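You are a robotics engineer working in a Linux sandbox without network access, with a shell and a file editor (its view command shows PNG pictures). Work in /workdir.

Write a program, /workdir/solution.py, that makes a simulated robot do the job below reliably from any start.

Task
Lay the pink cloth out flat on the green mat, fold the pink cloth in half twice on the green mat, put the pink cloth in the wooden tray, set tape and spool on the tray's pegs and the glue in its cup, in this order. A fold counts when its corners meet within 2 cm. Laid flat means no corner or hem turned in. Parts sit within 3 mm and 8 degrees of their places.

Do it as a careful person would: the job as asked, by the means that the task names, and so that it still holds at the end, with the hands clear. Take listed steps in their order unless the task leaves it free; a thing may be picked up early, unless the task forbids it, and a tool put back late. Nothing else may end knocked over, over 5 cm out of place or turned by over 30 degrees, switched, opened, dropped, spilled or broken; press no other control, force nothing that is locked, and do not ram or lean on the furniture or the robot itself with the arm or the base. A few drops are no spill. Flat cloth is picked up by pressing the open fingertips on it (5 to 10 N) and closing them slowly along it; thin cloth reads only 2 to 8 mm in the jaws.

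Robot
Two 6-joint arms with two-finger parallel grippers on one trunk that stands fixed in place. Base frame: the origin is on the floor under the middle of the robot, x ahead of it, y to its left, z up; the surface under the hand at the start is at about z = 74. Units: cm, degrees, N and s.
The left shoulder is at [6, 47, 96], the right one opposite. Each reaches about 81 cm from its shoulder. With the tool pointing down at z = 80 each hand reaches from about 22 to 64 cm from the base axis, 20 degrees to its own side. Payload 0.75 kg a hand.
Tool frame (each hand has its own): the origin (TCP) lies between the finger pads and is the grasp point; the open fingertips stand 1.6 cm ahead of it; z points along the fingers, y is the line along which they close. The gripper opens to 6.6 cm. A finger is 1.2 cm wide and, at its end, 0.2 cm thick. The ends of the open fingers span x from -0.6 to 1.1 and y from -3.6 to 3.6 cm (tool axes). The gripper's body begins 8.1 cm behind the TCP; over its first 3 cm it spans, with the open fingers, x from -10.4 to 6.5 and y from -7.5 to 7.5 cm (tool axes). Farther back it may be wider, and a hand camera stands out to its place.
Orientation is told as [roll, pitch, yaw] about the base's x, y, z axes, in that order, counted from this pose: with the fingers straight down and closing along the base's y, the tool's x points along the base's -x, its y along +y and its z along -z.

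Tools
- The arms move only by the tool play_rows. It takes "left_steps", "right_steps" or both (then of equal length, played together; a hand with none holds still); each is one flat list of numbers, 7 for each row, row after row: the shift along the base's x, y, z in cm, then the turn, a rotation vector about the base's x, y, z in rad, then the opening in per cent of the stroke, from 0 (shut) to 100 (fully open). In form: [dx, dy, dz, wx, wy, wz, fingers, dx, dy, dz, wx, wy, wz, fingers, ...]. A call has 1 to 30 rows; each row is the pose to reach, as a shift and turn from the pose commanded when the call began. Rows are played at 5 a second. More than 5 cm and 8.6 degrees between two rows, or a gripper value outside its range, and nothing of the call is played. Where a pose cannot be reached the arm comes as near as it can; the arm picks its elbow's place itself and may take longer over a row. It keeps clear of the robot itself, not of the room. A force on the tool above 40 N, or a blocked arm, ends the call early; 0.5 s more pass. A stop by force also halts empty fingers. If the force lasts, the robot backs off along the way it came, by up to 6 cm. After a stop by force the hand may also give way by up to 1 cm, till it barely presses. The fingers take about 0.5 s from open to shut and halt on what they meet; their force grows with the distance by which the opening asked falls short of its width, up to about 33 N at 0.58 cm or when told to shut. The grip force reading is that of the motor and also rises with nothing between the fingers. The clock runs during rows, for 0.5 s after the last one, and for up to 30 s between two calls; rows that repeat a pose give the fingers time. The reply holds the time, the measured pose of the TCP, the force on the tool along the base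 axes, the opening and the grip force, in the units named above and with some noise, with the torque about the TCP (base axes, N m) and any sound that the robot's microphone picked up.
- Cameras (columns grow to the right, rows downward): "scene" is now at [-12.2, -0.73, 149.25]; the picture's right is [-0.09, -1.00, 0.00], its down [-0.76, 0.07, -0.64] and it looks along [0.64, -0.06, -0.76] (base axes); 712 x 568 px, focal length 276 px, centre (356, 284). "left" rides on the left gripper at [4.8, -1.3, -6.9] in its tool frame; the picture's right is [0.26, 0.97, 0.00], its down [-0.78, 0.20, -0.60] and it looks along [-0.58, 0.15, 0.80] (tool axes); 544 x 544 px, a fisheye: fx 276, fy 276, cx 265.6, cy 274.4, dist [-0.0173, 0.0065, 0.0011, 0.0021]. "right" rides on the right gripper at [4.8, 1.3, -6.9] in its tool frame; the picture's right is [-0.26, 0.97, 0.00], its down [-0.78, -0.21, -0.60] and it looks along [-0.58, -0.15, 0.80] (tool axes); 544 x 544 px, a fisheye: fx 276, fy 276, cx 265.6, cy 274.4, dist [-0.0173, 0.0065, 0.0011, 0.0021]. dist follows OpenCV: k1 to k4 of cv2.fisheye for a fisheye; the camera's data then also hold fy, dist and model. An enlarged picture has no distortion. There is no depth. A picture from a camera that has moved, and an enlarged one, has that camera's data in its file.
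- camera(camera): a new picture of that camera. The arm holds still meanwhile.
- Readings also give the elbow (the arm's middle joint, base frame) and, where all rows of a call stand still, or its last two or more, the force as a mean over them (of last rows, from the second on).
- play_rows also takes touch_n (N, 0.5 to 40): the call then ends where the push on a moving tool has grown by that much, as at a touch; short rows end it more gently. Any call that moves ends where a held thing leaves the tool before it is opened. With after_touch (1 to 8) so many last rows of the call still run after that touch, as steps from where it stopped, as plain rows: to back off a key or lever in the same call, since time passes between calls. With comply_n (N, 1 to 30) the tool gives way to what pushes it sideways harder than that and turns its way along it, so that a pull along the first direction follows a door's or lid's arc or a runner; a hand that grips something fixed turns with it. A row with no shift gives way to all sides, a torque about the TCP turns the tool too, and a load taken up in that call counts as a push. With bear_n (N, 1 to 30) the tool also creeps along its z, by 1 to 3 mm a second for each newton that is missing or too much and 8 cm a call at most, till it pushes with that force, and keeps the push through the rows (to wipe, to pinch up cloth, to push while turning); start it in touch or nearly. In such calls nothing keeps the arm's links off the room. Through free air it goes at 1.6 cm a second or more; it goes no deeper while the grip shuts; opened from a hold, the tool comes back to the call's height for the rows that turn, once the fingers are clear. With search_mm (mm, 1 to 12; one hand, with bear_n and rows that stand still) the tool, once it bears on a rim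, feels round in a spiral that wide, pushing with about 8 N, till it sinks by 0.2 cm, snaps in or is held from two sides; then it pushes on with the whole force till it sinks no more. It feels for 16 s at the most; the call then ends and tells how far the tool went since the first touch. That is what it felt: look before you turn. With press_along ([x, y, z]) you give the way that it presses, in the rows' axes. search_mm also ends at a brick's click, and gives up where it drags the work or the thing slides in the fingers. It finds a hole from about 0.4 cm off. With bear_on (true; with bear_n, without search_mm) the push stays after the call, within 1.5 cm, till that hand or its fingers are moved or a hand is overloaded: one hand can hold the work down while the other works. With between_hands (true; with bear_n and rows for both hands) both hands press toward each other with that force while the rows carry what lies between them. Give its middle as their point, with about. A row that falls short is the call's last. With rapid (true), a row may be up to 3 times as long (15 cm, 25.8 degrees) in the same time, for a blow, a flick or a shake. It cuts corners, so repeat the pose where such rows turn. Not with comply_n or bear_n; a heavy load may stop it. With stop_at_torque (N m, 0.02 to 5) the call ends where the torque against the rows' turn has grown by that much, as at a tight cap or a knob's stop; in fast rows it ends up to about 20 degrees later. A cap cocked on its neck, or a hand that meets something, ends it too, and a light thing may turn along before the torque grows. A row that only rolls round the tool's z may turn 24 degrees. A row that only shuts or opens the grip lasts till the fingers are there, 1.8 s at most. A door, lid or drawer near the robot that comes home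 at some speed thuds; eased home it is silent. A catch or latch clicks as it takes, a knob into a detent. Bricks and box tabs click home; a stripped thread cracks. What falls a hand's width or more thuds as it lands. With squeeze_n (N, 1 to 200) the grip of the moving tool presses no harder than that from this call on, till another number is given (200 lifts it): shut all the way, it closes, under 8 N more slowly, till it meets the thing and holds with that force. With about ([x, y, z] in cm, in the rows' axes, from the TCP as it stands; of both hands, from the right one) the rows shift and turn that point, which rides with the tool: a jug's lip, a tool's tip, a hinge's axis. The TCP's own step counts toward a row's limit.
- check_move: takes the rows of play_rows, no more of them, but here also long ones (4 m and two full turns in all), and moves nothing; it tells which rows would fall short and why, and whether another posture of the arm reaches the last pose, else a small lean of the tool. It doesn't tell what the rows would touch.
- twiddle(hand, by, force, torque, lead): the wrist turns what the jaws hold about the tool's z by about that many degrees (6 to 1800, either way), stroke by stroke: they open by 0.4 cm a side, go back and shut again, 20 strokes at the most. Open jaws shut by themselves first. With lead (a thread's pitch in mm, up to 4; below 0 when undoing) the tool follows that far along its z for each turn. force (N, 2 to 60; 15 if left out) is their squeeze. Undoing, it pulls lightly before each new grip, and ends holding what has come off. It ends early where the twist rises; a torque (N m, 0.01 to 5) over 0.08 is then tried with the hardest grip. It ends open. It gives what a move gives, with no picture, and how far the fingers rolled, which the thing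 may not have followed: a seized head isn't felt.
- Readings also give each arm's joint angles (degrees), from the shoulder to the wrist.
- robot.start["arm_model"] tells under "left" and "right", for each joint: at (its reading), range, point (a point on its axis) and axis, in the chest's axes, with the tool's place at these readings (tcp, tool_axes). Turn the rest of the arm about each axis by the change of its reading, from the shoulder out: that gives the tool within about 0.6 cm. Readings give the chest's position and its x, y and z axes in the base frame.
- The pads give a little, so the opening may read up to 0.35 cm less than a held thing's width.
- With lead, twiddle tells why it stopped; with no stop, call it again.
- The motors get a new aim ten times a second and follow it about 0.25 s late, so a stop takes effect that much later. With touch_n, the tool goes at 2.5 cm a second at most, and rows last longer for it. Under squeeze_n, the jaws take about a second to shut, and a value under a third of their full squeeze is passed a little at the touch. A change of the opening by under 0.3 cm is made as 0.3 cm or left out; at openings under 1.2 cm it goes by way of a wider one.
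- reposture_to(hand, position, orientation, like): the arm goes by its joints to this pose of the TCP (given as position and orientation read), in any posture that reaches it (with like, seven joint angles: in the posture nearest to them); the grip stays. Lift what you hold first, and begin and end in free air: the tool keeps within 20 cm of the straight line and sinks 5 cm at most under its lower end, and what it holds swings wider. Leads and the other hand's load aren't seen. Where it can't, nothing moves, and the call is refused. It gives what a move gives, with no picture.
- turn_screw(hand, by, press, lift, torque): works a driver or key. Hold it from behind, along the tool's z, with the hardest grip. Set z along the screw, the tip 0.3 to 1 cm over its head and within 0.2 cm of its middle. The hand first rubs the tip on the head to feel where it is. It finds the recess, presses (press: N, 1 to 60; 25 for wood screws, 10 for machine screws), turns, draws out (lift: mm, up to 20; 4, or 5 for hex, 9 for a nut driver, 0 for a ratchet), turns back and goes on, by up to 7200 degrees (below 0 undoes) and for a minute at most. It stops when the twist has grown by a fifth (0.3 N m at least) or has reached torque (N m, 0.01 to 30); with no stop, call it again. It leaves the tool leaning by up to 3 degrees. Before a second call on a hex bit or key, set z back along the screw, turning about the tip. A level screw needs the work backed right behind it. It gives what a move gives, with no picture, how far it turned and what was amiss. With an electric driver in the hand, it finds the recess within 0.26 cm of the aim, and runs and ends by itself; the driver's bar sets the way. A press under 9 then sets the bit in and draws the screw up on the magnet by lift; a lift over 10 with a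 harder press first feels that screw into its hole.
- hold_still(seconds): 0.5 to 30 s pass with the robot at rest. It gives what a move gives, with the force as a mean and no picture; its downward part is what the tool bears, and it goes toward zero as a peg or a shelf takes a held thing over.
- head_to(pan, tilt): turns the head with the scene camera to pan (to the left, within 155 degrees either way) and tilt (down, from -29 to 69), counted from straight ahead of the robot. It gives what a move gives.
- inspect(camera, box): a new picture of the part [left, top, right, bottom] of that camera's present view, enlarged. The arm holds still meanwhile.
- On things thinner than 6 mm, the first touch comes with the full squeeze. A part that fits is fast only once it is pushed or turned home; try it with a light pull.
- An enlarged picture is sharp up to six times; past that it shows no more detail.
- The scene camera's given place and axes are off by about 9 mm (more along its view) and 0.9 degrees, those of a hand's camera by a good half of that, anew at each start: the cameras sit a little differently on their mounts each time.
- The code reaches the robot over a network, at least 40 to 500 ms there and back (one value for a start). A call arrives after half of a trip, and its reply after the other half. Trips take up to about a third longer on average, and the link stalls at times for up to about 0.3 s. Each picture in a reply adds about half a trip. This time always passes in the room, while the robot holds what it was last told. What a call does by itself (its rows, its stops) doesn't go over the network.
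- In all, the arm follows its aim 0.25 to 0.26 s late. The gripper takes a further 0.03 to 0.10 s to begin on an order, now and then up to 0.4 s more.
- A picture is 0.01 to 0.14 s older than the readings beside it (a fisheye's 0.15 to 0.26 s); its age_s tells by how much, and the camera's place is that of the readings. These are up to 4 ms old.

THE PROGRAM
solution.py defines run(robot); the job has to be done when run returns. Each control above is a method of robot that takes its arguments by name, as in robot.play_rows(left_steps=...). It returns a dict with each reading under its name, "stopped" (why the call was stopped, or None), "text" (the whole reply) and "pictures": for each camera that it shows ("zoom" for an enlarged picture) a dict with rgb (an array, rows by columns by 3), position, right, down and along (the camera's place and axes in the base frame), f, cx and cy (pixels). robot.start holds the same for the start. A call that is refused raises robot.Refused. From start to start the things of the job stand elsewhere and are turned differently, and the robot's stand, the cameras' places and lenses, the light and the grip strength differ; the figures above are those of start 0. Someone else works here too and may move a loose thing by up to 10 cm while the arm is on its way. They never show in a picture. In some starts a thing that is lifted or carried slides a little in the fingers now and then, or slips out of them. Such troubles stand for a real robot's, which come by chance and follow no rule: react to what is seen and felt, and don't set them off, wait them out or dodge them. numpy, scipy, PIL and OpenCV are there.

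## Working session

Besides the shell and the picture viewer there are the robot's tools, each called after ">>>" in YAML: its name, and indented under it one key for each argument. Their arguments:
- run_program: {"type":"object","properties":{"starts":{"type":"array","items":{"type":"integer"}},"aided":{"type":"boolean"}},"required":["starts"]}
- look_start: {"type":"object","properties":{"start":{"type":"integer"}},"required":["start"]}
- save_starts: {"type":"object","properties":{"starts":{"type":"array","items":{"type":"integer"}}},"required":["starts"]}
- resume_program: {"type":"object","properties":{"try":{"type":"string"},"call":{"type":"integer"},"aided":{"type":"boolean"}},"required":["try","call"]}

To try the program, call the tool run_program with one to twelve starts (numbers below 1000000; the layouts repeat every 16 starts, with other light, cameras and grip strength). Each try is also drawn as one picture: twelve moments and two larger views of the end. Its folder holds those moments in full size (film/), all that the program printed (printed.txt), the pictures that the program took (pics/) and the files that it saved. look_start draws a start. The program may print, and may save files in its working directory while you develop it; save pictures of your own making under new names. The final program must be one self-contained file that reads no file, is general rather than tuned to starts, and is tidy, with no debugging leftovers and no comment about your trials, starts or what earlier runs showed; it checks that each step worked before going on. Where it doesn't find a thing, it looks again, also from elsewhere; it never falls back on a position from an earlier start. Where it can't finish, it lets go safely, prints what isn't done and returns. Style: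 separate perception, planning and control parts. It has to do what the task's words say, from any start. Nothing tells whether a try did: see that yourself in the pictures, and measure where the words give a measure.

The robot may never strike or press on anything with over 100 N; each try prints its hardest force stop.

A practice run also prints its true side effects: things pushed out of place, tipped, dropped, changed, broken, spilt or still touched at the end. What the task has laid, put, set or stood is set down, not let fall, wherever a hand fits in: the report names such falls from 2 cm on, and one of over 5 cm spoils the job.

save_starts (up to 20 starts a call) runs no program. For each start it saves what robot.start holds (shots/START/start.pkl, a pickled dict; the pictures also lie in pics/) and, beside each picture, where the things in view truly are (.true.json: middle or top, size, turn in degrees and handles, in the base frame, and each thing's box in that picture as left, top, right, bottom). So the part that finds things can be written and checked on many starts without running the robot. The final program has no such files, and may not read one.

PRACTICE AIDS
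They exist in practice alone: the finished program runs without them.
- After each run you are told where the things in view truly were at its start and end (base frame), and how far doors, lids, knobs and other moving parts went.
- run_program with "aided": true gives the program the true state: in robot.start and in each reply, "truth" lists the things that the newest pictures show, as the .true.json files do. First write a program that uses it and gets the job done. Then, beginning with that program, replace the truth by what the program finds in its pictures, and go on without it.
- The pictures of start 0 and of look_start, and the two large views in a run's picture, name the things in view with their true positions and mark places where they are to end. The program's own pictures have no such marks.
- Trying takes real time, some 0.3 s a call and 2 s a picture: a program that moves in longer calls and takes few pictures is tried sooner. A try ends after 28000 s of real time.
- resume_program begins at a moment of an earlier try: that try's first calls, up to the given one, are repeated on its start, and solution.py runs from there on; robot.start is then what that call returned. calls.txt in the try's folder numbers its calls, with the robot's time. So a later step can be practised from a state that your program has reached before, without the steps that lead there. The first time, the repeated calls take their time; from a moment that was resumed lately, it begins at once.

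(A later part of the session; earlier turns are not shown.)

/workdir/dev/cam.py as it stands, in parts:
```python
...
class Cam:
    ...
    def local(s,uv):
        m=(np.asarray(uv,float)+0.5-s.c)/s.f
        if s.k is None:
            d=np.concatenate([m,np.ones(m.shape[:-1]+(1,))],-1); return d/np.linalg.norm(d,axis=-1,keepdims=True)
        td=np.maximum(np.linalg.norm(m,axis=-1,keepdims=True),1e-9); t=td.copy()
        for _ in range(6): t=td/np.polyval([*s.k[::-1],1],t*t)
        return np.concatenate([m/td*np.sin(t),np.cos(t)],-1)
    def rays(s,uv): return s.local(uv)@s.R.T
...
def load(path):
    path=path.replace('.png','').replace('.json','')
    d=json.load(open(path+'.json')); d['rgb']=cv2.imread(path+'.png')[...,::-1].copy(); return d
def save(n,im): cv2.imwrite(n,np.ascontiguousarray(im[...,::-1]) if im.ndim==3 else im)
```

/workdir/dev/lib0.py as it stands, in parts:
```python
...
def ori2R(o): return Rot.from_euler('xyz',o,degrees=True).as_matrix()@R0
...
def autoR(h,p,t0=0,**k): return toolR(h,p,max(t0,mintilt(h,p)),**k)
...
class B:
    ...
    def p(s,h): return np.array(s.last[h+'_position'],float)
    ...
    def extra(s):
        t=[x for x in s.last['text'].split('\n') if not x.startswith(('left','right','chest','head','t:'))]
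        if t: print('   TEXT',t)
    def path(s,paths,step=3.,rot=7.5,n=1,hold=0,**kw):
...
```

>>> run_program:
  starts: [3,5,8]
  aided: true

```text
start 3: the program ran to its end; ended at 88 s after 68 calls; force stops 0; side effects: none; picture: runs/004_start3/film.png
truly, at the start (base frame, cm): pink cloth middle [55.5, 30.5, 76.4], its own corners [[46.3, 37.8, 74.1], [49.5, 27.9, 76.2], [46.9, 21.9, 74.4], [62.0, 33.1, 77.7]], 19% lying open; green mat top [49.0, -10.0, 74.2], turned -90.0 degrees; wooden tray top [56.0, -47.0, 74.5], turned -90.0 degrees; narrow green tape roll middle [28.9, -39.4, 74.8], turned -175.0 degrees; copper wire spool middle [28.7, -46.6, 76.0], turned 172.0 degrees; small white glue bottle middle [39.8, -63.7, 78.7], turned 152.0 degrees; wooden tray middle [51.5, -47.0, 75.7], turned -90.0 degrees
truly, at the end (base frame, cm): pink cloth middle [55.5, 30.5, 76.4], its own corners [[46.3, 37.8, 74.1], [49.5, 27.9, 76.2], [46.9, 21.9, 74.4], [62.0, 33.1, 77.7]], 19% lying open; green mat top [49.0, -10.0, 74.2], turned -90.0 degrees; wooden tray top [56.0, -47.0, 74.5], turned -90.0 degrees; narrow green tape roll middle [28.9, -39.4, 74.8], turned -175.0 degrees; copper wire spool middle [28.7, -46.6, 76.0], turned 172.0 degrees; small white glue bottle middle [39.8, -63.7, 78.7], turned 152.0 degrees; wooden tray middle [51.5, -47.0, 75.7], turned -90.0 degrees

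start 5: the program ran to its end; ended at 85 s after 68 calls; force stops 0; side effects: none; picture: runs/004_start5/film.png
truly, at the start (base frame, cm): pink cloth middle [38.0, 35.4, 76.5], its own corners [[31.1, 45.6, 74.8], [32.3, 35.2, 76.5], [29.1, 24.3, 75.2], [49.7, 37.7, 74.1]], 27% lying open; green mat top [44.0, -5.0, 74.2], turned -90.0 degrees; wooden tray top [51.0, -42.0, 74.5], turned -90.0 degrees; narrow green tape roll middle [24.4, -36.3, 74.8], turned 173.0 degrees; copper wire spool middle [24.1, -59.1, 76.0], turned -120.0 degrees; small white glue bottle middle [24.8, -43.7, 78.7], turned 142.0 degrees; wooden tray middle [46.5, -42.0, 75.7], turned -90.0 degrees
truly, at the end (base frame, cm): pink cloth middle [38.0, 35.4, 76.5], its own corners [[31.1, 45.6, 74.8], [32.3, 35.2, 76.5], [29.1, 24.3, 75.2], [49.7, 37.7, 74.1]], 27% lying open; green mat top [44.0, -5.0, 74.2], turned -90.0 degrees; wooden tray top [51.0, -42.0, 74.5], turned -90.0 degrees; narrow green tape roll middle [24.4, -36.3, 74.8], turned 173.0 degrees; copper wire spool middle [24.1, -59.1, 76.0], turned -120.0 degrees; small white glue bottle middle [24.8, -43.7, 78.7], turned 142.0 degrees; wooden tray middle [46.5, -42.0, 75.7], turned -90.0 degrees

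start 8: the program ran to its end; ended at 77 s after 68 calls; force stops 0; side effects: none; picture: runs/004_start8/film.png
truly, at the start (base frame, cm): pink cloth middle [53.9, 31.2, 76.5], its own corners [[45.2, 40.0, 74.8], [48.9, 30.3, 75.6], [44.3, 20.4, 75.1], [58.6, 35.4, 75.2]], 24% lying open; green mat top [49.0, -10.0, 74.2], turned -90.0 degrees; wooden tray top [56.0, -47.0, 74.5], turned -90.0 degrees; narrow green tape roll middle [29.6, -40.5, 74.8], turned 172.0 degrees; copper wire spool middle [29.0, -49.8, 76.0], turned -179.0 degrees; small white glue bottle middle [30.4, -55.7, 78.7], turned -61.0 degrees; wooden tray middle [51.5, -47.0, 75.7], turned -90.0 degrees
truly, at the end (base frame, cm): pink cloth middle [53.9, 31.2, 76.5], its own corners [[45.2, 40.0, 74.8], [48.9, 30.3, 75.6], [44.3, 20.4, 75.1], [58.6, 35.4, 75.2]], 24% lying open; green mat top [49.0, -10.0, 74.2], turned -90.0 degrees; wooden tray top [56.0, -47.0, 74.5], turned -90.0 degrees; narrow green tape roll middle [29.6, -40.5, 74.8], turned 172.0 degrees; copper wire spool middle [29.0, -49.8, 76.0], turned -179.0 degrees; small white glue bottle middle [30.4, -55.7, 78.7], turned -61.0 degrees; wooden tray middle [51.5, -47.0, 75.7], turned -90.0 degrees
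```

```bash
cd /workdir && cat > dev/grid.py <<'EOF'
from cam import *
ZM=74.2
def green(rgb):
    h=cv2.cvtColor(cv2.GaussianBlur(rgb,(0,0),1.5),cv2.COLOR_RGB2HSV)
    return ((h[...,0]>62)&(h[...,0]<95)&(h[...,1]>45)&(h[...,2]>35)).astype(np.uint8)
def ridges(rgb,inside,n=2500):
    g=np.log(cv2.GaussianBlur(rgb[...,:2].astype(np.float32).sum(2),(0,0),1.3)+8)
    d=lambda a,b: cv2.Sobel(g,cv2.CV_32F,a,b,ksize=3)
    gx,gy,xx,xy,yy=d(1,0)/8,d(0,1)/8,d(2,0)/4,d(1,1)/4,d(0,2)/4
    root=np.hypot((xx-yy)/2,xy); l1=(xx+yy)/2-root; l2=(xx+yy)/2+root
    ang=0.5*np.arctan2(-2*xy,yy-xx); nx,ny=np.cos(ang),np.sin(ang)
    t=-(gx*nx+gy*ny)/np.minimum(l1,-1e-6)
    ok=(inside>0)&(l1<-0.008)&(np.abs(l2)<-0.25*l1)&(np.abs(t)<0.55)
    v,u=np.nonzero(ok); k=np.random.default_rng(0).permutation(len(u))[:n]; v,u=v[k],u[k]
    N=np.c_[nx[v,u],ny[v,u]]
    return np.c_[u,v]+N*t[v,u][:,None], N[:,::-1]*[1,-1]
def gridfit(c,yaw=0.,origin=None):
    g=cv2.morphologyEx(green(c.rgb),cv2.MORPH_CLOSE,np.ones((5,5),np.uint8))
    uv,tg=ridges(c.rgb,cv2.erode(g,np.ones((9,9),np.uint8)))
    Y=Rot.from_euler('z',-yaw).as_matrix()
    d=c.rays(uv)@Y.T; n=np.cross(d,c.rays(uv+tg)@Y.T); n/=np.linalg.norm(n,axis=1,keepdims=True)
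    k=d[:,2]<-0.4; d,n=d[k],n[k]
    if len(d)<150: return None
    def lean(w):
        m=Rot.from_rotvec(w).apply(n); return np.where(np.abs(m[:,0])<np.abs(m[:,1]),m[:,0],m[:,1])
    w=np.zeros(3)
    for sc in (.1,.03): w=least_squares(lambda w:np.r_[lean(w),w*.3],w,loss='cauchy',f_scale=sc).x
    m=Rot.from_rotvec(w).apply(n); ax=(np.abs(m[:,0])<np.abs(m[:,1])).astype(int)
    k=np.abs(lean(w))<0.1; d,ax=d[k],ax[k]; i=np.arange(len(d))
    if min(ax.sum(),(1-ax).sum())<50: return None
    def slope(w):
        e=Rot.from_rotvec(w).apply(d); return e[i,ax]/-e[:,2]
    h0=c.p[2]-ZM; H=h0+np.arange(-2.5-.03*h0,2.5+.03*h0,.05); wt=d[:,2]**2
    E=np.exp(1j*np.pi*H[:,None]*slope(w))*wt
    S=np.stack([E[:,ax==a].sum(1) for a in (0,1)],1); j=np.abs(S).sum(1).argmax()
    x=np.r_[w,-np.angle(S[j])/np.pi,H[j]]
    def res(x): return ((x[5]*slope(x[:3])+x[3:5][ax]+1)%2-1)*wt
    for sc in (.2,.05): x=least_squares(res,x,loss='cauchy',f_scale=sc).x
    q=np.mean(np.abs(res(x)/wt)<0.15)
    return Y.T@Rot.from_rotvec(x[:3]).as_matrix()@Y, x[3:5], x[5], q, len(d), np.degrees(x[:3]-w)
EOF
cat > dev/a2.py <<'EOF'
import sys,time; sys.path.insert(0,'/workdir/dev')
from grid import *
from lib0 import ori2R
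np.set_printoptions(precision=2,suppress=True,linewidth=200,floatmode='fixed',sign=' ')
for s in sys.argv[1:]:
    m,z,log,am=pickle.load(open(f'/workdir/runs/004_start{s}/cal.pkl','rb'))
    c=Cam(z); T=time.time(); R,ph,h,q,n,dw=gridfit(c); print('scene',np.degrees(Rot.from_matrix(R).as_rotvec()),(ph+m[:2]-21-c.p[:2]+1)%2-1,h+ZM-c.p[2],q,n,dw,time.time()-T)
    prev={}
    for hd,l,pic in log:
        c=Cam(pic); r=gridfit(c)
        if r is None: print('none'); continue
        R,ph,h,q,n,dw=r; p=np.array(l[hd+'_position'])
        dc=np.r_[ph+m[:2]-21-c.p[:2],h+ZM-c.p[2]]; t=dc+R@(p-c.p)-(p-c.p)
        pv=prev.get(hd,np.zeros(2)); t[:2]=(t[:2]-pv+1)%2-1+pv; prev[hd]=t[:2].copy()
        Rt=ori2R(l[hd+'_orientation']); w=np.degrees(Rot.from_matrix(R).as_rotvec())
        print(hd[0],p.round(0),'rot',w,'tool',Rt.T@w,'tcp',t,'q%.2f'%q,n,'F',l[hd+'_wrist_force'][2],'z %.2f'%(p[2]+t[2]))
EOF
python3 dev/a2.py 3 5
```

```text
scene [-0.11  0.48 -1.00] [-0.94  0.20] -0.9950039196560567 0.9962928637627433 2158 [ 4.59  1.34 -2.36] 0.18401527404785156
l [ 31.00   8.00  88.00] rot [ 0.74 -4.25 -3.02] tool [-3.96 -1.72  3.01] tcp [ 0.31 -0.50 -0.22] q0.98 1883 F 0.4 z 87.69
l [ 32.00   7.00  80.00] rot [ 0.47 -3.92 -3.71] tool [-3.49 -1.78  3.74] tcp [ 0.14 -0.64 -0.17] q0.99 1663 F 2.6 z 79.95
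l [ 32.00   9.00  80.00] rot [ 0.45 -3.69 -3.87] tool [-3.39  1.55  3.86] tcp [ 0.37 -0.84 -0.21] q1.00 1857 F -2.5 z 79.31
l [ 32.00   8.00  80.00] rot [ 0.70 -3.91 -3.85] tool [-0.43 -4.08  3.71] tcp [-0.13 -0.61 -0.20] q0.99 1902 F 2.1 z 80.08
l [32.00 -3.00 80.00] rot [ 0.33 -4.43 -2.43] tool [-4.10 -1.74  2.41] tcp [ 0.13 -0.59 -0.16] q0.99 2019 F 0.4 z 79.72
l [ 44.00   8.00  79.00] rot [ 1.73 -4.05 -2.88] tool [-4.15 -1.62  2.80] tcp [ 0.07 -0.48 -0.23] q1.00 1843 F -2.7 z 78.76
l [ 45.00   8.00  80.00] rot [ 1.18 -3.51 -3.99] tool [-1.32 -1.67  5.01] tcp [-0.46 -1.08 -0.11] q1.00 1839 F -4.2 z 79.77
l [ 55.00   8.00  81.00] rot [ 2.24 -3.98 -2.50] tool [-3.32 -1.71  3.63] tcp [-0.22 -0.68 -0.16] q1.00 2125 F 0.3 z 80.72
l [45.00 -3.00 80.00] rot [ 1.12 -4.30 -2.45] tool [-3.13 -1.73  3.60] tcp [-0.19 -0.74 -0.10] q1.00 2032 F 2.0 z 79.99
l [45.00 -3.00 88.00] rot [ 1.21 -4.49 -1.83] tool [-3.37 -1.82  3.21] tcp [-0.13 -0.64 -0.15] q1.00 2237 F -3.8 z 87.86
l [ 32.00   8.00  90.00] rot [ 0.80 -4.40 -2.78] tool [-4.04 -1.79  2.86] tcp [ 0.35 -0.52 -0.22] q0.98 1907 F -1.9 z 89.44
l [ 32.00   7.00  78.00] rot [ 0.46 -3.86 -3.80] tool [-3.47 -1.69  3.84] tcp [ 0.11 -0.65 -0.13] q0.99 1629 F 2.2 z 78.17
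l [ 32.00   6.00  76.00] rot [ 0.38 -3.75 -3.93] tool [-3.32 -1.69  3.97] tcp [ 0.07 -0.69 -0.16] q1.00 1604 F 3.2 z 76.25
l [ 32.00   6.00  76.00] rot [ 0.36 -3.75 -3.98] tool [-3.33 -1.65  4.02] tcp [ 0.05 -0.71 -0.17] q1.00 1616 F 8.0 z 75.79
l [ 32.00   6.00  76.00] rot [ 0.36 -3.71 -3.98] tool [-3.30 -1.62  4.03] tcp [ 0.03 -0.72 -0.17] q0.99 1591 F 14.9 z 75.79
l [ 32.00   6.00  78.00] rot [ 0.41 -3.88 -3.81] tool [-3.53 -1.74  3.77] tcp [ 0.10 -0.65 -0.23] q0.99 1652 F -4.4 z 77.32
r [ 31.00 -20.00  88.00] rot [-0.65  1.62 -4.07] tool [-0.71  1.59  4.07] tcp [ 0.82  0.55 -1.90] q0.99 2023 F 0.2 z 86.09
r [ 32.00 -19.00  80.00] rot [-0.76  1.38 -4.45] tool [-0.42  1.50  4.46] tcp [ 1.00  0.43 -1.83] q0.99 1826 F 1.4 z 78.48
r [ 32.00 -20.00  80.00] rot [-0.53  1.28 -4.68] tool [-1.32  0.38  4.68] tcp [ 0.13  0.55 -1.85] q1.00 1888 F 1.0 z 78.19
r [ 32.00 -20.00  80.00] rot [-1.16  1.54 -4.47] tool [ 0.94  1.73  4.45] tcp [-0.66 -0.24 -1.87] q1.00 1807 F -1.1 z 77.78
r [32.00 -0.00 80.00] rot [-1.17  1.54 -3.75] tool [-0.79  1.74  3.76] tcp [-1.17  0.20 -2.08] q1.00 2110 F 0.7 z 77.90
r [ 44.00 -20.00  79.00] rot [-0.24  1.71 -4.13] tool [-0.85  1.55  4.11] tcp [-1.10  0.35 -1.84] q1.00 1893 F -3.4 z 77.21
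r [ 45.00 -20.00  80.00] rot [ 0.45  1.99 -4.52] tool [ 0.56  1.38  4.73] tcp [-0.23  0.38 -1.47] q0.99 1856 F -3.4 z 78.66
r [ 55.00 -20.00  81.00] rot [ 0.37  1.86 -3.54] tool [-1.17  1.43  3.56] tcp [-1.10  0.37 -1.78] q0.99 2267 F 0.2 z 78.82
r [45.00 -3.00 80.00] rot [-0.36  1.94 -3.39] tool [-0.92  1.57  3.47] tcp [-1.06  0.32 -1.92] q1.00 2138 F 0.7 z 78.40
r [45.00 -3.00 88.00] rot [-0.29  2.02 -3.15] tool [-0.92  1.56  3.28] tcp [-1.11  0.45 -1.95] q1.00 2360 F -4.4 z 86.00
r [ 32.00 -19.00  90.00] rot [-0.57  1.72 -3.97] tool [-0.73  1.60  3.99] tcp [-1.16  0.61 -1.90] q0.99 2125 F -1.0 z 87.87
r [ 32.00 -20.00  78.00] rot [-0.84  1.41 -4.55] tool [-0.32  1.58  4.56] tcp [-0.95  0.39 -1.81] q1.00 1666 F 2.6 z 76.54
r [ 32.00 -20.00  77.00] rot [-0.89  1.39 -4.61] tool [-0.27  1.60  4.62] tcp [-0.93  0.35 -1.86] q0.99 1589 F 2.7 z 75.06
r [ 32.00 -20.00  76.00] rot [-0.91  1.40 -4.62] tool [-0.26  1.62  4.63] tcp [-0.93  0.33 -1.82] q0.99 1512 F 5.5 z 74.17
r [ 32.00 -20.00  76.00] rot [-0.90  1.39 -4.62] tool [-0.24  1.61  4.63] tcp [-0.93  0.32 -1.81] q0.99 1491 F 15.8 z 74.17
r [ 32.00 -21.00  78.00] rot [-0.85  1.36 -4.54] tool [-0.38  1.56  4.54] tcp [-0.99  0.39 -1.87] q0.99 1623 F -5.3 z 76.31
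scene [-6.78  5.96  0.11] [ 0.33  0.97] 2.7238838343960197 0.35845410628019325 2070 [-0.15  0.65 -0.46] 0.16160011291503906
l [ 31.00   9.00  88.00] rot [ 1.59 -2.52 -0.75] tool [-2.98 -0.07  0.72] tcp [ 0.51 -0.47 -1.13] q0.98 2077 F 0.5 z 87.03
l [ 32.00   8.00  80.00] rot [ 1.39 -2.28 -1.21] tool [-2.65 -0.11  1.24] tcp [ 0.43 -0.50 -1.06] q0.99 1840 F 3.2 z 79.32
l [ 32.00   8.00  80.00] rot [ 1.47 -2.03 -1.27] tool [-1.52  2.00  1.27] tcp [ 0.04 -0.49 -1.10] q0.99 1951 F 1.9 z 78.70
l [ 32.00   8.00  80.00] rot [ 1.53 -2.52 -1.25] tool [-1.36 -2.64  1.18] tcp [ 0.70 -0.11 -1.08] q1.00 2057 F 0.2 z 78.82
l [32.00 -3.00 80.00] rot [ 1.39 -2.75 -0.39] tool [-3.09 -0.04  0.36] tcp [ 0.37 -0.44 -1.15] q0.99 1960 F 1.4 z 78.56
l [ 45.00   8.00  79.00] rot [ 2.02 -2.27 -0.62] tool [-3.05 -0.18  0.54] tcp [ 0.38 -0.40 -1.09] q1.00 1969 F -4.9 z 77.61
l [ 45.00   8.00  80.00] rot [ 1.28 -1.63 -1.52] tool [-1.21 -0.25  2.26] tcp [ 0.21 -1.05 -0.82] q1.00 1914 F -4.1 z 79.36
l [ 55.00   8.00  81.00] rot [ 1.97 -1.96 -0.43] tool [-2.51 -0.31  1.22] tcp [ 0.34 -0.77 -0.83] q0.99 2260 F 0.9 z 80.11
l [45.00 -3.00 80.00] rot [ 1.50 -2.28 -0.48] tool [-2.44 -0.21  1.29] tcp [ 0.26 -0.79 -0.95] q0.99 2020 F 1.1 z 78.98
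l [45.00 -3.00 88.00] rot [ 1.48 -2.33 -0.06] tool [-2.56 -0.27  1.01] tcp [ 0.32 -0.79 -0.97] q1.00 2310 F -4.6 z 87.10
l [ 33.00   8.00  89.00] rot [ 1.59 -2.53 -0.59] tool [-2.97 -0.09  0.66] tcp [ 0.48 -0.49 -1.13] q0.99 2112 F -3.2 z 88.33
l [ 32.00   6.00  79.00] rot [ 1.37 -2.27 -1.29] tool [-2.65 -0.07  1.30] tcp [ 0.41 -0.46 -1.03] q0.99 1778 F 2.5 z 77.69
l [ 32.00   6.00  77.00] rot [ 1.27 -2.27 -1.34] tool [-2.58 -0.15  1.36] tcp [ 0.39 -0.49 -1.07] q0.99 1674 F 2.6 z 75.72
l [ 32.00   6.00  76.00] rot [ 1.24 -2.25 -1.38] tool [-2.55 -0.12  1.41] tcp [ 0.35 -0.52 -1.06] q0.99 1673 F 10.0 z 75.03
l [ 32.00   6.00  76.00] rot [ 1.23 -2.25 -1.39] tool [-2.54 -0.12  1.42] tcp [ 0.35 -0.53 -1.06] q0.99 1586 F 15.8 z 75.02
l [ 32.00   7.00  77.00] rot [ 1.29 -2.33 -1.32] tool [-2.68 -0.18  1.27] tcp [ 0.41 -0.47 -1.09] q0.99 1709 F -4.5 z 76.26
r [ 31.00 -21.00  88.00] rot [-0.19 -2.12  3.27] tool [ 1.68 -1.33 -3.26] tcp [ 0.43  0.57 -0.40] q0.98 2008 F 0.9 z 87.66
r [ 32.00 -19.00  80.00] rot [ 0.01 -2.00  3.52] tool [ 1.38 -1.38 -3.55] tcp [ 0.35  0.62 -0.31] q0.99 1908 F 2.8 z 80.04
r [ 32.00 -20.00  80.00] rot [-0.13 -2.11  3.45] tool [ 2.07  0.39 -3.45] tcp [ 0.25  0.88 -0.35] q0.99 2010 F 0.6 z 79.51
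r [ 32.00 -20.00  80.00] rot [ 0.19 -1.87  3.57] tool [ 0.05 -1.95 -3.53] tcp [ 0.27  0.41 -0.38] q0.99 2041 F 1.5 z 79.50
r [32.00 -0.00 80.00] rot [ 0.23 -2.24  3.00] tool [ 1.85 -1.27 -3.00] tcp [ 0.21  0.62 -0.50] q0.99 2207 F 0.8 z 79.14
r [ 45.00 -20.00  79.00] rot [-0.50 -2.08  3.29] tool [ 1.66 -1.43 -3.26] tcp [ 0.30  0.48 -0.37] q0.99 2037 F -3.7 z 78.80
r [ 45.00 -20.00  80.00] rot [-0.77 -2.40  3.44] tool [ 0.35 -1.53 -3.97] tcp [ 0.10  0.75  0.03] q0.99 1949 F -3.9 z 80.26
r [ 55.00 -20.00  80.00] rot [-0.95 -2.24  2.86] tool [ 1.88 -1.50 -2.89] tcp [ 0.22  0.43 -0.34] q0.98 2209 F 1.4 z 80.16
r [45.00 -3.00 80.00] rot [-0.36 -2.46  2.82] tool [ 1.85 -1.36 -2.98] tcp [ 0.15  0.59 -0.38] q0.99 2245 F 1.1 z 79.74
r [45.00 -3.00 88.00] rot [-0.45 -2.57  2.56] tool [ 1.87 -1.37 -2.82] tcp [ 0.18  0.61 -0.41] q1.00 2323 F -3.2 z 87.63
r [ 32.00 -20.00  90.00] rot [-0.26 -2.23  3.17] tool [ 1.70 -1.35 -3.22] tcp [ 0.43  0.63 -0.37] q0.99 2074 F -1.8 z 89.43
r [ 32.00 -20.00  78.00] rot [ 0.01 -1.93  3.65] tool [ 1.32 -1.36 -3.68] tcp [ 0.34  0.62 -0.28] q1.00 1745 F 2.4 z 77.96
r [ 32.00 -20.00  77.00] rot [ 0.07 -1.92  3.65] tool [ 1.27 -1.39 -3.67] tcp [ 0.33  0.63 -0.30] q1.00 1701 F 2.7 z 76.58
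r [ 32.00 -20.00  76.00] rot [ 0.08 -1.91  3.70] tool [ 1.26 -1.38 -3.72] tcp [ 0.31  0.63 -0.31] q1.00 1668 F 4.9 z 75.71
r [ 32.00 -20.00  76.00] rot [ 0.07 -1.92  3.68] tool [ 1.28 -1.37 -3.71] tcp [ 0.31  0.64 -0.30] q0.99 1708 F 16.3 z 75.72
r [ 32.00 -20.00  78.00] rot [ 0.13 -1.99  3.63] tool [ 1.35 -1.48 -3.62] tcp [ 0.37  0.63 -0.34] q1.00 1762 F -4.7 z 77.77
```

```bash
cd /workdir && cat > dev/a3.py <<'EOF'
import sys,time; sys.path.insert(0,'/workdir/dev')
from grid import *
from lib0 import ori2R
np.set_printoptions(precision=2,suppress=True,linewidth=200,floatmode='fixed',sign=' ')
def twists(am,q):
    R=np.eye(3); t=np.array([0,0,96.]); out=[]
    for a,p,q0,qq in zip(am['axis'],am['point'],am['at'],q):
        a=np.array(a); p=np.array(p)
        if not a.any(): continue
        a=a/np.linalg.norm(a)
        out.append((R@a,R@p+t)); r=Rot.from_rotvec(a*math.radians(qq-q0)).as_matrix(); t=t+R@(p-r@p); R=R@r
    return out,R@np.array(am['tcp'])+t
for s in sys.argv[1:]:
    m,z,log,am=pickle.load(open(f'/workdir/runs/004_start{s}/cal.pkl','rb'))
    for H in ('left','right'):
        D=[]
        for hd,l,pic in log:
            if hd!=H: continue
            c=Cam(pic); R,ph,h,q,n,dw=gridfit(c); p=np.array(l[hd+'_position']); Rt=ori2R(l[hd+'_orientation'])
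            dc=np.r_[ph+m[:2]-21-c.p[:2],h+ZM-c.p[2]]
            if D: dc[:2]=(dc[:2]-D[0][0][:2]+1)%2-1+D[0][0][:2]
            else: dc[:2]=(dc[:2]+1)%2-1
            tw,fk=twists(am[hd],l[hd+'_joint angles'])
            D.append((dc,Rot.from_matrix(R).as_rotvec(),c.p,p,Rt,tw,fk-p))
        def res(x,show=False):
            o=[]
            for dc,w,cp,p,Rt,tw,_ in D:
                dq=np.radians(x[:6])
                W=sum(a*k for (a,_),k in zip(tw,dq))+Rt@np.radians(x[9:12]); V=sum(np.cross(a,cp-pt)*k for (a,pt),k in zip(tw,dq))+Rt@x[6:9]
                V=V+np.r_[x[12:14],0]
                e=np.r_[(dc-V)[:2]+1,0]; e=np.r_[e[:2]%2-1,(dc-V)[2]]
                o.append(np.r_[e,np.degrees(w-W)*.3])
                if show: print('   ',p.round(0),e,np.degrees(w-W),'tcp err',sum(np.cross(a,p-pt)*k for (a,pt),k in zip(tw,dq)),_)
            return np.r_[np.ravel(o),x*np.r_[[.01]*6,[.03]*3,[.05]*3,1,1]]
        best=min((least_squares(res,np.r_[np.zeros(6),a,b,0,np.zeros(5)],loss='soft_l1',f_scale=.1) for a in(-1,0,1) for b in(-1,0,1)),key=lambda r:r.cost)
        print(s,H,best.x,best.cost)
        if s==sys.argv[1]: res(best.x,True)
ims=[]
for s in sys.argv[1:]:
    m,z,log,am=pickle.load(open(f'/workdir/runs/004_start{s}/cal.pkl','rb'))
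    ims.append(np.vstack([log[0][2]['rgb'],log[16][2]['rgb']]))
save('/tmp/m.png',np.hstack(ims))
EOF
python3 dev/a3.py 3 5 8
```

```text
3 left [ 1.83  0.66 -0.64 -4.24 -1.49  0.35  0.19  0.27 -0.05 -0.09 -0.25 -0.13 -0.15 -0.10] 0.08777985780828162
    [ 31.00   8.00  88.00] [-0.02  0.03 -0.07] [ 0.01  0.02  0.04] tcp err [ 0.33 -0.71 -0.24] [ 0.01  0.01  0.01]
    [ 32.00   7.00  80.00] [-0.02 -0.03  0.00] [-0.06  0.03  0.01] tcp err [ 0.17 -0.78 -0.26] [ 0.01 -0.02  0.02]
    [ 32.00   9.00  80.00] [-0.00 -0.04 -0.01] [-0.04  0.01 -0.08] tcp err [ 0.20 -0.75 -0.28] [ 0.00 -0.01  0.02]
    [ 32.00   8.00  80.00] [-0.01  0.04 -0.05] [-0.11  0.08 -0.10] tcp err [ 0.23 -0.78 -0.25] [ 0.04 -0.00  0.00]
    [32.00 -3.00 80.00] [ 0.13 -0.01  0.09] [-0.09  0.05  0.12] tcp err [-0.04 -0.75 -0.35] [-0.05  0.00 -0.04]
    [ 44.00   8.00  79.00] [-0.09  0.03  0.03] [ 0.09  0.03 -0.00] tcp err [ 0.22 -0.72 -0.34] [ 0.03  0.05  0.02]
    [ 45.00   8.00  80.00] [-0.10 -0.05 -0.05] [ 0.10  0.01 -0.07] tcp err [-0.27 -1.25 -0.05] [-0.04  0.01 -0.01]
    [ 55.00   8.00  81.00] [-0.14  0.07 -0.02] [ 0.18 -0.14  0.05] tcp err [ 0.02 -0.99 -0.18] [ 0.01 -0.01 -0.01]
    [45.00 -3.00 80.00] [ 0.08  0.02  0.04] [ 0.02 -0.08  0.06] tcp err [-0.25 -0.97 -0.18] [-0.02  0.05 -0.08]
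    [45.00 -3.00 88.00] [ 0.05  0.10 -0.06] [ 0.05 -0.18  0.13] tcp err [-0.17 -0.96 -0.13] [-0.00  0.03 -0.01]
    [ 32.00   8.00  90.00] [ 0.01  0.03 -0.11] [-0.04 -0.08  0.06] tcp err [ 0.33 -0.73 -0.21] [ 0.01  0.03  0.01]
    [ 32.00   7.00  78.00] [ 0.00 -0.03  0.06] [-0.00  0.05 -0.00] tcp err [ 0.11 -0.80 -0.27] [-0.01  0.03 -0.04]
    [ 32.00   6.00  76.00] [ 0.01 -0.05  0.04] [-0.03  0.08  0.00] tcp err [ 0.07 -0.81 -0.28] [-0.03  0.04 -0.03]
    [ 32.00   6.00  76.00] [-0.00 -0.07  0.03] [-0.03  0.06 -0.02] tcp err [ 0.06 -0.82 -0.28] [-0.03  0.00 -0.04]
    [ 32.00   6.00  76.00] [-0.02 -0.07  0.03] [-0.03  0.10 -0.02] tcp err [ 0.06 -0.82 -0.28] [-0.04  0.02 -0.04]
    [ 32.00   6.00  78.00] [-0.01 -0.03 -0.03] [-0.05  0.03  0.01] tcp err [ 0.11 -0.79 -0.29] [ 0.00  0.02 -0.04]
3 right [-0.78  0.60 -0.69  1.82  1.81  2.11 -1.00  0.13  1.73  0.78 -0.16  0.19  0.41 -0.06] 0.17740714810049546
    [ 31.00 -20.00  88.00] [-0.04  0.05 -0.12] [-0.04 -0.02  0.01] tcp err [-0.22 -0.18 -0.09] [ 0.05  0.02  0.03]
    [ 32.00 -19.00  80.00] [ 0.05  0.02  0.01] [ 0.01 -0.08 -0.06] tcp err [-0.15 -0.28 -0.15] [-0.04 -0.01  0.01]
    [ 32.00 -20.00  80.00] [-0.02 -0.07  0.04] [-0.42 -0.08 -0.29] tcp err [-0.16 -0.26 -0.15] [ 0.01  0.00  0.01]
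    [ 32.00 -20.00  80.00] [ 0.09 -0.02 -0.05] [-0.01 -0.27 -0.05] tcp err [-0.16 -0.27 -0.14] [-0.02 -0.02  0.00]
    [32.00 -0.00 80.00] [ 0.05 -0.19 -0.14] [-0.23 -0.02  0.06] tcp err [-0.08 -0.43 -0.23] [-0.02  0.01 -0.00]
    [ 44.00 -20.00  79.00] [-0.05  0.12  0.07] [ 0.12  0.04  0.00] tcp err [-0.23 -0.30 -0.19] [ 0.03 -0.00 -0.02]
    [ 45.00 -20.00  80.00] [-0.01 -0.00  0.04] [ 0.10 -0.16  0.02] tcp err [ 0.05 -0.53 -0.43] [ 0.03  0.03  0.01]
    [ 55.00 -20.00  81.00] [-0.09  0.22  0.16] [ 0.26 -0.00  0.13] tcp err [-0.30 -0.36 -0.25] [-0.04 -0.00 -0.08]
    [45.00 -3.00 80.00] [-0.05 -0.03 -0.01] [ 0.02  0.02  0.23] tcp err [-0.15 -0.48 -0.31] [ 0.03 -0.01  0.00]
    [45.00 -3.00 88.00] [-0.14  0.01 -0.08] [ 0.00 -0.01  0.25] tcp err [-0.15 -0.44 -0.31] [ 0.01  0.04  0.02]
    [ 32.00 -19.00  90.00] [-0.07  0.08 -0.13] [-0.03  0.00  0.04] tcp err [-0.21 -0.18 -0.10] [ 0.03 -0.03  0.01]
    [ 32.00 -20.00  78.00] [ 0.07 -0.03  0.04] [-0.04 -0.01 -0.06] tcp err [-0.13 -0.29 -0.17] [-0.00 -0.01 -0.03]
    [ 32.00 -20.00  77.00] [ 0.08 -0.04  0.00] [-0.05  0.00 -0.08] tcp err [-0.12 -0.31 -0.18] [ 0.02 -0.02  0.01]
    [ 32.00 -20.00  76.00] [ 0.08 -0.04  0.05] [-0.03  0.03 -0.06] tcp err [-0.12 -0.32 -0.19] [ 0.00  0.03 -0.03]
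    [ 32.00 -20.00  76.00] [ 0.07 -0.05  0.05] [-0.03  0.02 -0.06] tcp err [-0.12 -0.32 -0.19] [ 0.03  0.03 -0.01]
    [ 32.00 -21.00  78.00] [ 0.06  0.00 -0.01] [-0.01 -0.02 -0.05] tcp err [-0.14 -0.29 -0.16] [-0.05 -0.00  0.00]
5 left [ 1.07  0.56 -0.36 -3.36 -0.11  1.64 -0.41 -0.05  0.78  0.08 -0.25 -0.05  0.07 -0.05] 0.06010718492735702
5 right [ 0.86  0.52 -0.33 -1.83 -1.62 -1.23 -0.18 -0.22  0.10  0.16  0.04 -0.17 -0.29  0.05] 0.0950744795716001
8 left [ 0.49  0.38 -0.29 -1.38  0.01 -0.20  0.47 -0.56 -0.02 -0.28 -0.32  0.04  0.12 -0.07] 0.05985575620800541
8 right [-0.11  0.25 -0.30  1.15 -1.70  6.25  0.53  0.07  0.02 -0.12 -0.75  0.15 -0.40 -0.05] 0.14251298944824045
```

View /tmp/m.png

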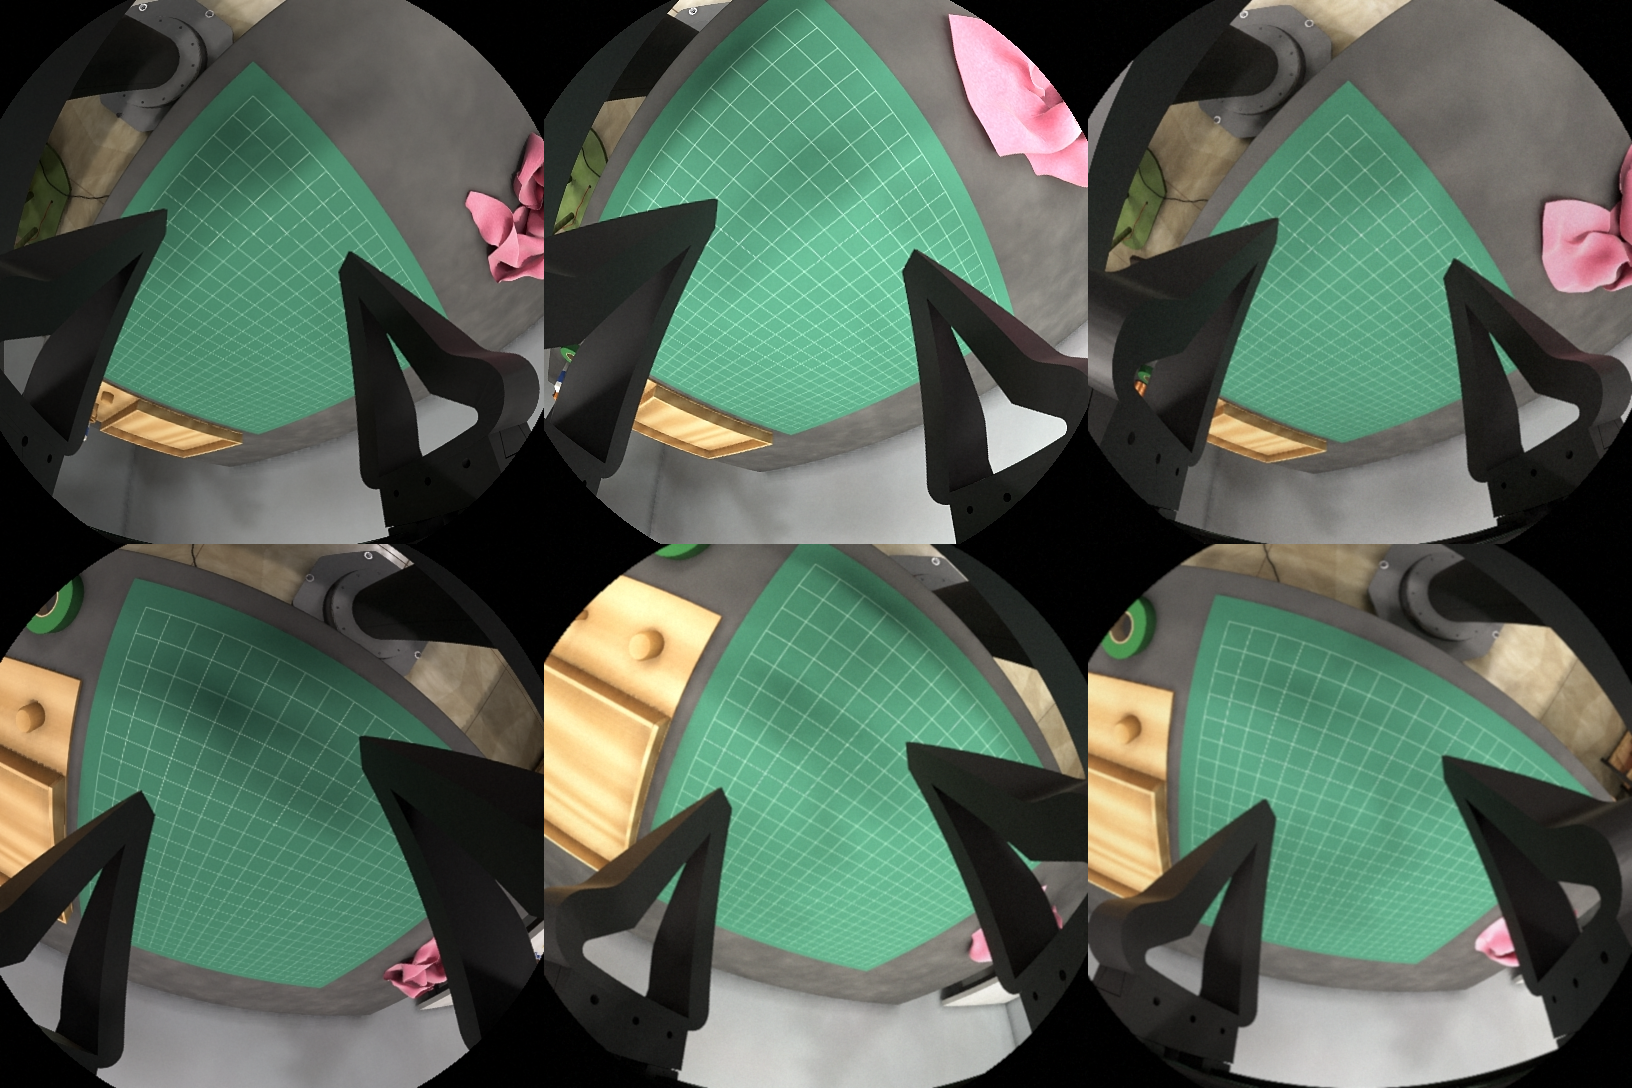

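```bash
cd /workdir && cat > dev/a4.py <<'EOF'
import sys,time; sys.path.insert(0,'/workdir/dev')
from grid import *
from lib0 import ori2R
np.set_printoptions(precision=2,suppress=True,linewidth=200,floatmode='fixed',sign=' ')
def twists(am,q):
    R=np.eye(3); t=np.array([0,0,96.]); out=[]
    for a,p,q0,qq in zip(am['axis'],am['point'],am['at'],q):
        a=np.array(a); p=np.array(p)
        if not a.any(): continue
        a=a/np.linalg.norm(a)
        out.append((R@a,R@p+t)); r=Rot.from_rotvec(a*math.radians(qq-q0)).as_matrix(); t=t+R@(p-r@p); R=R@r
    return out
def tips(c,p,Rt):
    g=cv2.GaussianBlur(c.rgb,(0,0),0.8).astype(np.float32)[...,1]; out=[]
    for sy in (-1,1):
        P=p+Rt@[0.6,3.3*sy,1.6]; u,v=c.px(P).round().astype(int); w=55
        sub=g[v-w:v+w,u-w:u+w]; t,_=cv2.threshold(sub.astype(np.uint8),0,1,cv2.THRESH_OTSU)
        n,lab,st,_=cv2.connectedComponentsWithStats((sub<t).astype(np.uint8)); k=1+st[1:,4].argmax()
        vv,uu=np.nonzero(lab==k); uv=np.c_[uu+u-w,vv+v-w]
        d=c.px(P+Rt@[0.1,-0.05*sy,0.05])-c.px(P); d/=np.linalg.norm(d)
        sc=uv@d; out.append(uv[sc>sc.max()-1.0].mean(0)+d*1.0)
    return np.array(out)
ALL=[];ims=[]
for s in (3,5,8):
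    m,z,log,am=pickle.load(open(f'/workdir/runs/004_start{s}/cal.pkl','rb'))
    for H in ('left','right'):
        D=[];T=[]
        for hd,l,pic in log:
            if hd!=H: continue
            c=Cam(pic); R,ph,h,q,n,dw=gridfit(c); p=np.array(l[hd+'_position']); Rt=ori2R(l[hd+'_orientation'])
            dc=np.r_[ph+m[:2]-21-c.p[:2],h+ZM-c.p[2]]
            tw=twists(am[hd],l[hd+'_joint angles'])
            T.append(tips(c,p,Rt)); pm=Rt.T@(c.p-p); Rm=Rt.T@c.R
            if len(T)==2:
                for u,v in T[-1].round().astype(int):
                    im=cv2.resize(c.rgb[v-25:v+25,u-25:u+25],None,fx=4,fy=4); cv2.circle(im,(102,102),3,(255,0,0),1); ims.append(im)
            if len(D)<13: D.append((dc,Rot.from_matrix(R).as_rotvec(),c.p,p,Rt,tw,l[hd+'_width']))
        print(s,H,np.median(T,0).ravel(),np.std(T,0).ravel(),pm,D[0][-1])
        ALL.append((D,c.local(np.median(T,0))@Rm.T,pm))
def res1(x,g,A,show=False):
    D,tr,pm=A; o=[]
    for dc,w,cp,p,Rt,tw,wd in D:
        com=p-Rt[:,2]*12
        dq=np.radians(x[:6]+np.array([k*(a@np.cross(com-pt,[0,0,-1]))/50 for k,(a,pt) in zip([0,x[12],x[13],g[3],g[3],0],tw)]))
        Q=np.eye(3); t=np.zeros(3)
        for (a,pt),k in zip(tw,dq):
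            r=Rot.from_rotvec(a*k).as_matrix(); t=t+Q@(pt-r@pt); Q=Q@r
        W=Rot.from_matrix(Q@Rot.from_rotvec(Rt@np.radians(x[9:12])).as_matrix()).as_rotvec(); V=Q@(cp+Rt@x[6:9])+t-cp+np.r_[x[14:16],x[16]]
        e=dc-V; e[:2]=(e[:2]+1)%2-1
        o.append(np.r_[e,np.degrees(w-W)*.3])
    tr=Rot.from_rotvec(np.radians(x[9:12])).apply(tr)
    for r,sy in zip(tr,(-1,1)): o.append(np.r_[np.cross(r,np.array([g[0],sy*(wd/2+g[1]),g[2]])-pm-x[6:9]),0,0,0]*3)
    if show: print(x,'rms',np.std(o[:-2],0),np.ravel(o[-2:])[[0,1,2,6,7,8]]/3)
    return np.r_[np.ravel(o),x*np.r_[[.01]*6,[.03]*3,[.05]*3,.02,.02,.2,.2,.2]]
X0=[]
for A in ALL:
    b=min((least_squares(lambda x:res1(x,[.6,0,1.6,0],A),np.r_[np.zeros(6),a,0,0,np.zeros(8)]) for a in(-.7,.7)),key=lambda r:r.cost); X0.append(b.x)
r=least_squares(lambda v:np.concatenate([res1(v[4+17*i:21+17*i],v[:4],A) for i,A in enumerate(ALL)]),np.r_[.6,0,1.6,0,np.ravel(X0)],max_nfev=8)
print(r.x[:4])
for i,A in enumerate(ALL): res1(r.x[4+17*i:21+17*i],r.x[:4],A,True)
save('/tmp/m.png',np.vstack([np.hstack(ims[:6]),np.hstack(ims[6:])]))
EOF
time python3 dev/a4.py
```

```text
3 left [ 165.75  208.35  349.54  251.16] [  8.62  25.05   0.38   0.40] [ 4.73 -1.27 -6.95] 6.6
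3 right [ 140.76  244.75  359.52  184.60] [ 40.04  24.79  27.33  17.30] [ 4.90  1.27 -6.96] 6.6
5 left [ 172.58  198.69  370.40  248.51] [ 9.46  0.66  2.15  1.59] [ 4.73 -1.30 -6.96] 6.59
5 right [ 176.30  243.34  362.42  197.69] [  8.16  11.37   0.19   0.29] [ 4.90  1.26 -6.95] 6.59
8 left [ 189.58  217.52  365.87  257.94] [  0.32   0.26   0.66  15.96] [ 4.74 -1.26 -6.99] 6.6
8 right [ 176.84  254.41  354.42  211.09] [ 12.14  14.37   0.46   0.34] [ 4.92  1.25 -6.95] 6.6
[ 0.93 -0.00  1.27 -2.29]
[ 1.48  0.86 -1.06 -4.36 -1.81  0.10  0.31  0.29  0.03 -0.05 -0.09 -0.17 -0.56  1.94 -0.31 -0.48  0.01] rms [ 0.05  0.04  0.02  0.02  0.02  0.02] [ 0.00  0.01  0.00 -0.01  0.01 -0.01]
[-0.59  1.12 -1.20  1.89  1.69  0.82 -1.18  0.33  1.44  0.81 -0.54  1.64 -0.60  2.03  0.63 -0.14 -0.13] rms [ 0.06  0.08  0.07  0.06  0.03  0.04] [-0.00 -0.01 -0.01  0.01 -0.02  0.01]
[ 1.14  1.27 -0.80 -3.28 -0.40  1.15 -0.34 -0.04  0.66 -0.02 -0.17 -0.59 -0.79  1.58  0.17 -0.19 -0.02] rms [ 0.05  0.03  0.04  0.02  0.03  0.01] [-0.00  0.00  0.00 -0.01  0.01 -0.01]
[ 0.74  1.20 -0.97 -1.94 -1.91 -2.03 -0.24 -0.22 -0.01  0.08 -0.05  0.59 -0.64  1.93 -0.41  0.17  0.05] rms [ 0.04  0.04  0.04  0.03  0.02  0.02] [-0.00 -0.00 -0.00  0.00 -0.01  0.00]
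[ 0.53  0.65 -0.86 -1.35 -0.28 -0.05  0.53 -0.58 -0.04 -0.32 -0.28  0.16 -0.49  2.03  0.28 -0.20  0.03] rms [ 0.04  0.03  0.04  0.02  0.02  0.01] [ 0.01  0.01  0.00 -0.00  0.00 -0.00]
[-0.19  1.12 -1.36  1.05 -2.06  5.87  0.41  0.03 -0.16 -0.15 -0.74  0.48 -0.68  2.29  1.36 -0.11  0.04] rms [ 0.05  0.06  0.04  0.04  0.04  0.02] [-0.00 -0.00 -0.00  0.00 -0.01  0.00]
real	0m35.172s
user	0m40.348s
sys	0m0.758s
```

View /tmp/m.png

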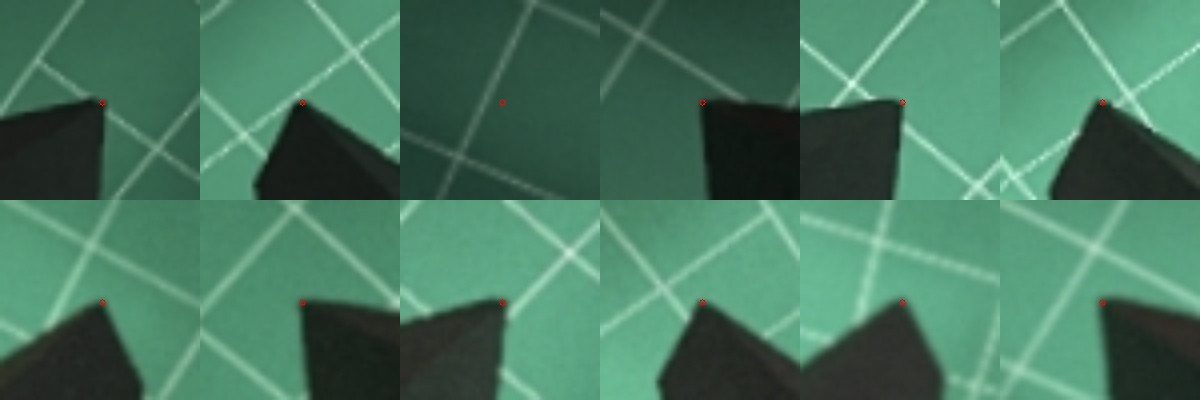

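```bash
cd /workdir && cat > dev/e4.py <<'EOF'
def run(robot):
    b=B(robot); log=[]
    h='right'; cp,cR=b.p(h),b.R(h)
    def go(p,R=None,n=1,hold=0,tag='',**kw):
        nonlocal cp,cR
        p=np.array(p,float); R=cR if R is None else R
        w=Rot.from_matrix(R@cR.T).as_rotvec(); N=max(n,math.ceil(np.linalg.norm(p-cp)/4),math.ceil(np.degrees(np.linalg.norm(w))/7))
        rows=[[*((p-cp)*u),*(w*u),100] for u in [(i+1)/N for i in range(N)]+[1]*hold]
        r=robot.play_rows(right_steps=[float(x) for x in np.ravel(rows)],**kw); cp,cR=p,R; b.last=r; b.extra()
        log.append((tag,cp,cR,{k:v for k,v in r.items() if k not in('pictures','text','truth')}))
    rng=np.random.default_rng(1)
    for base in ([30,-45,92],[40,-20,82],[48,-5,84]):
        p=np.array(base,float); go(p,autoR(h,p,spin=0),tag='base'); go(p,hold=4,tag='wait')
        for ax in range(3):
            for d in (3,3.3,3,2.7,2.4,2.1,1.8,1.5,1.2,0):
                q=p.copy(); q[ax]+=d; go(q,tag='ax%d'%ax)
    for k in range(14):
        p=np.array([35,-28,92.])+rng.uniform(-1,1,3)*[10,15,8]; go(p,autoR(h,p,t0=rng.uniform(0,30),spin=rng.uniform(-50,50)),tag='rnd')
    p=np.array([36,-20,79.]); go(p,autoR(h,p,spin=0),tag='pre'); 
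    go(p-[0,0,5],n=10,touch_n=4,tag='touch'); cp,cR=b.p(h),b.R(h); go(cp,tag='still'); go(cp+[0,0,3],tag='up'); go(cp-[0,0,2],tag='down')
    go(cp,n=8,bear_n=7,tag='bear'); go(cp,n=3,tag='still');go(cp+[0,0,3],tag='up'); go(cp-[0,0,2],tag='down')
    pickle.dump((log,robot.start['arm_model']),open('fr.pkl','wb'))
EOF
cat dev/lib0.py dev/e4.py > solution.py
```

```text
(no output)
```

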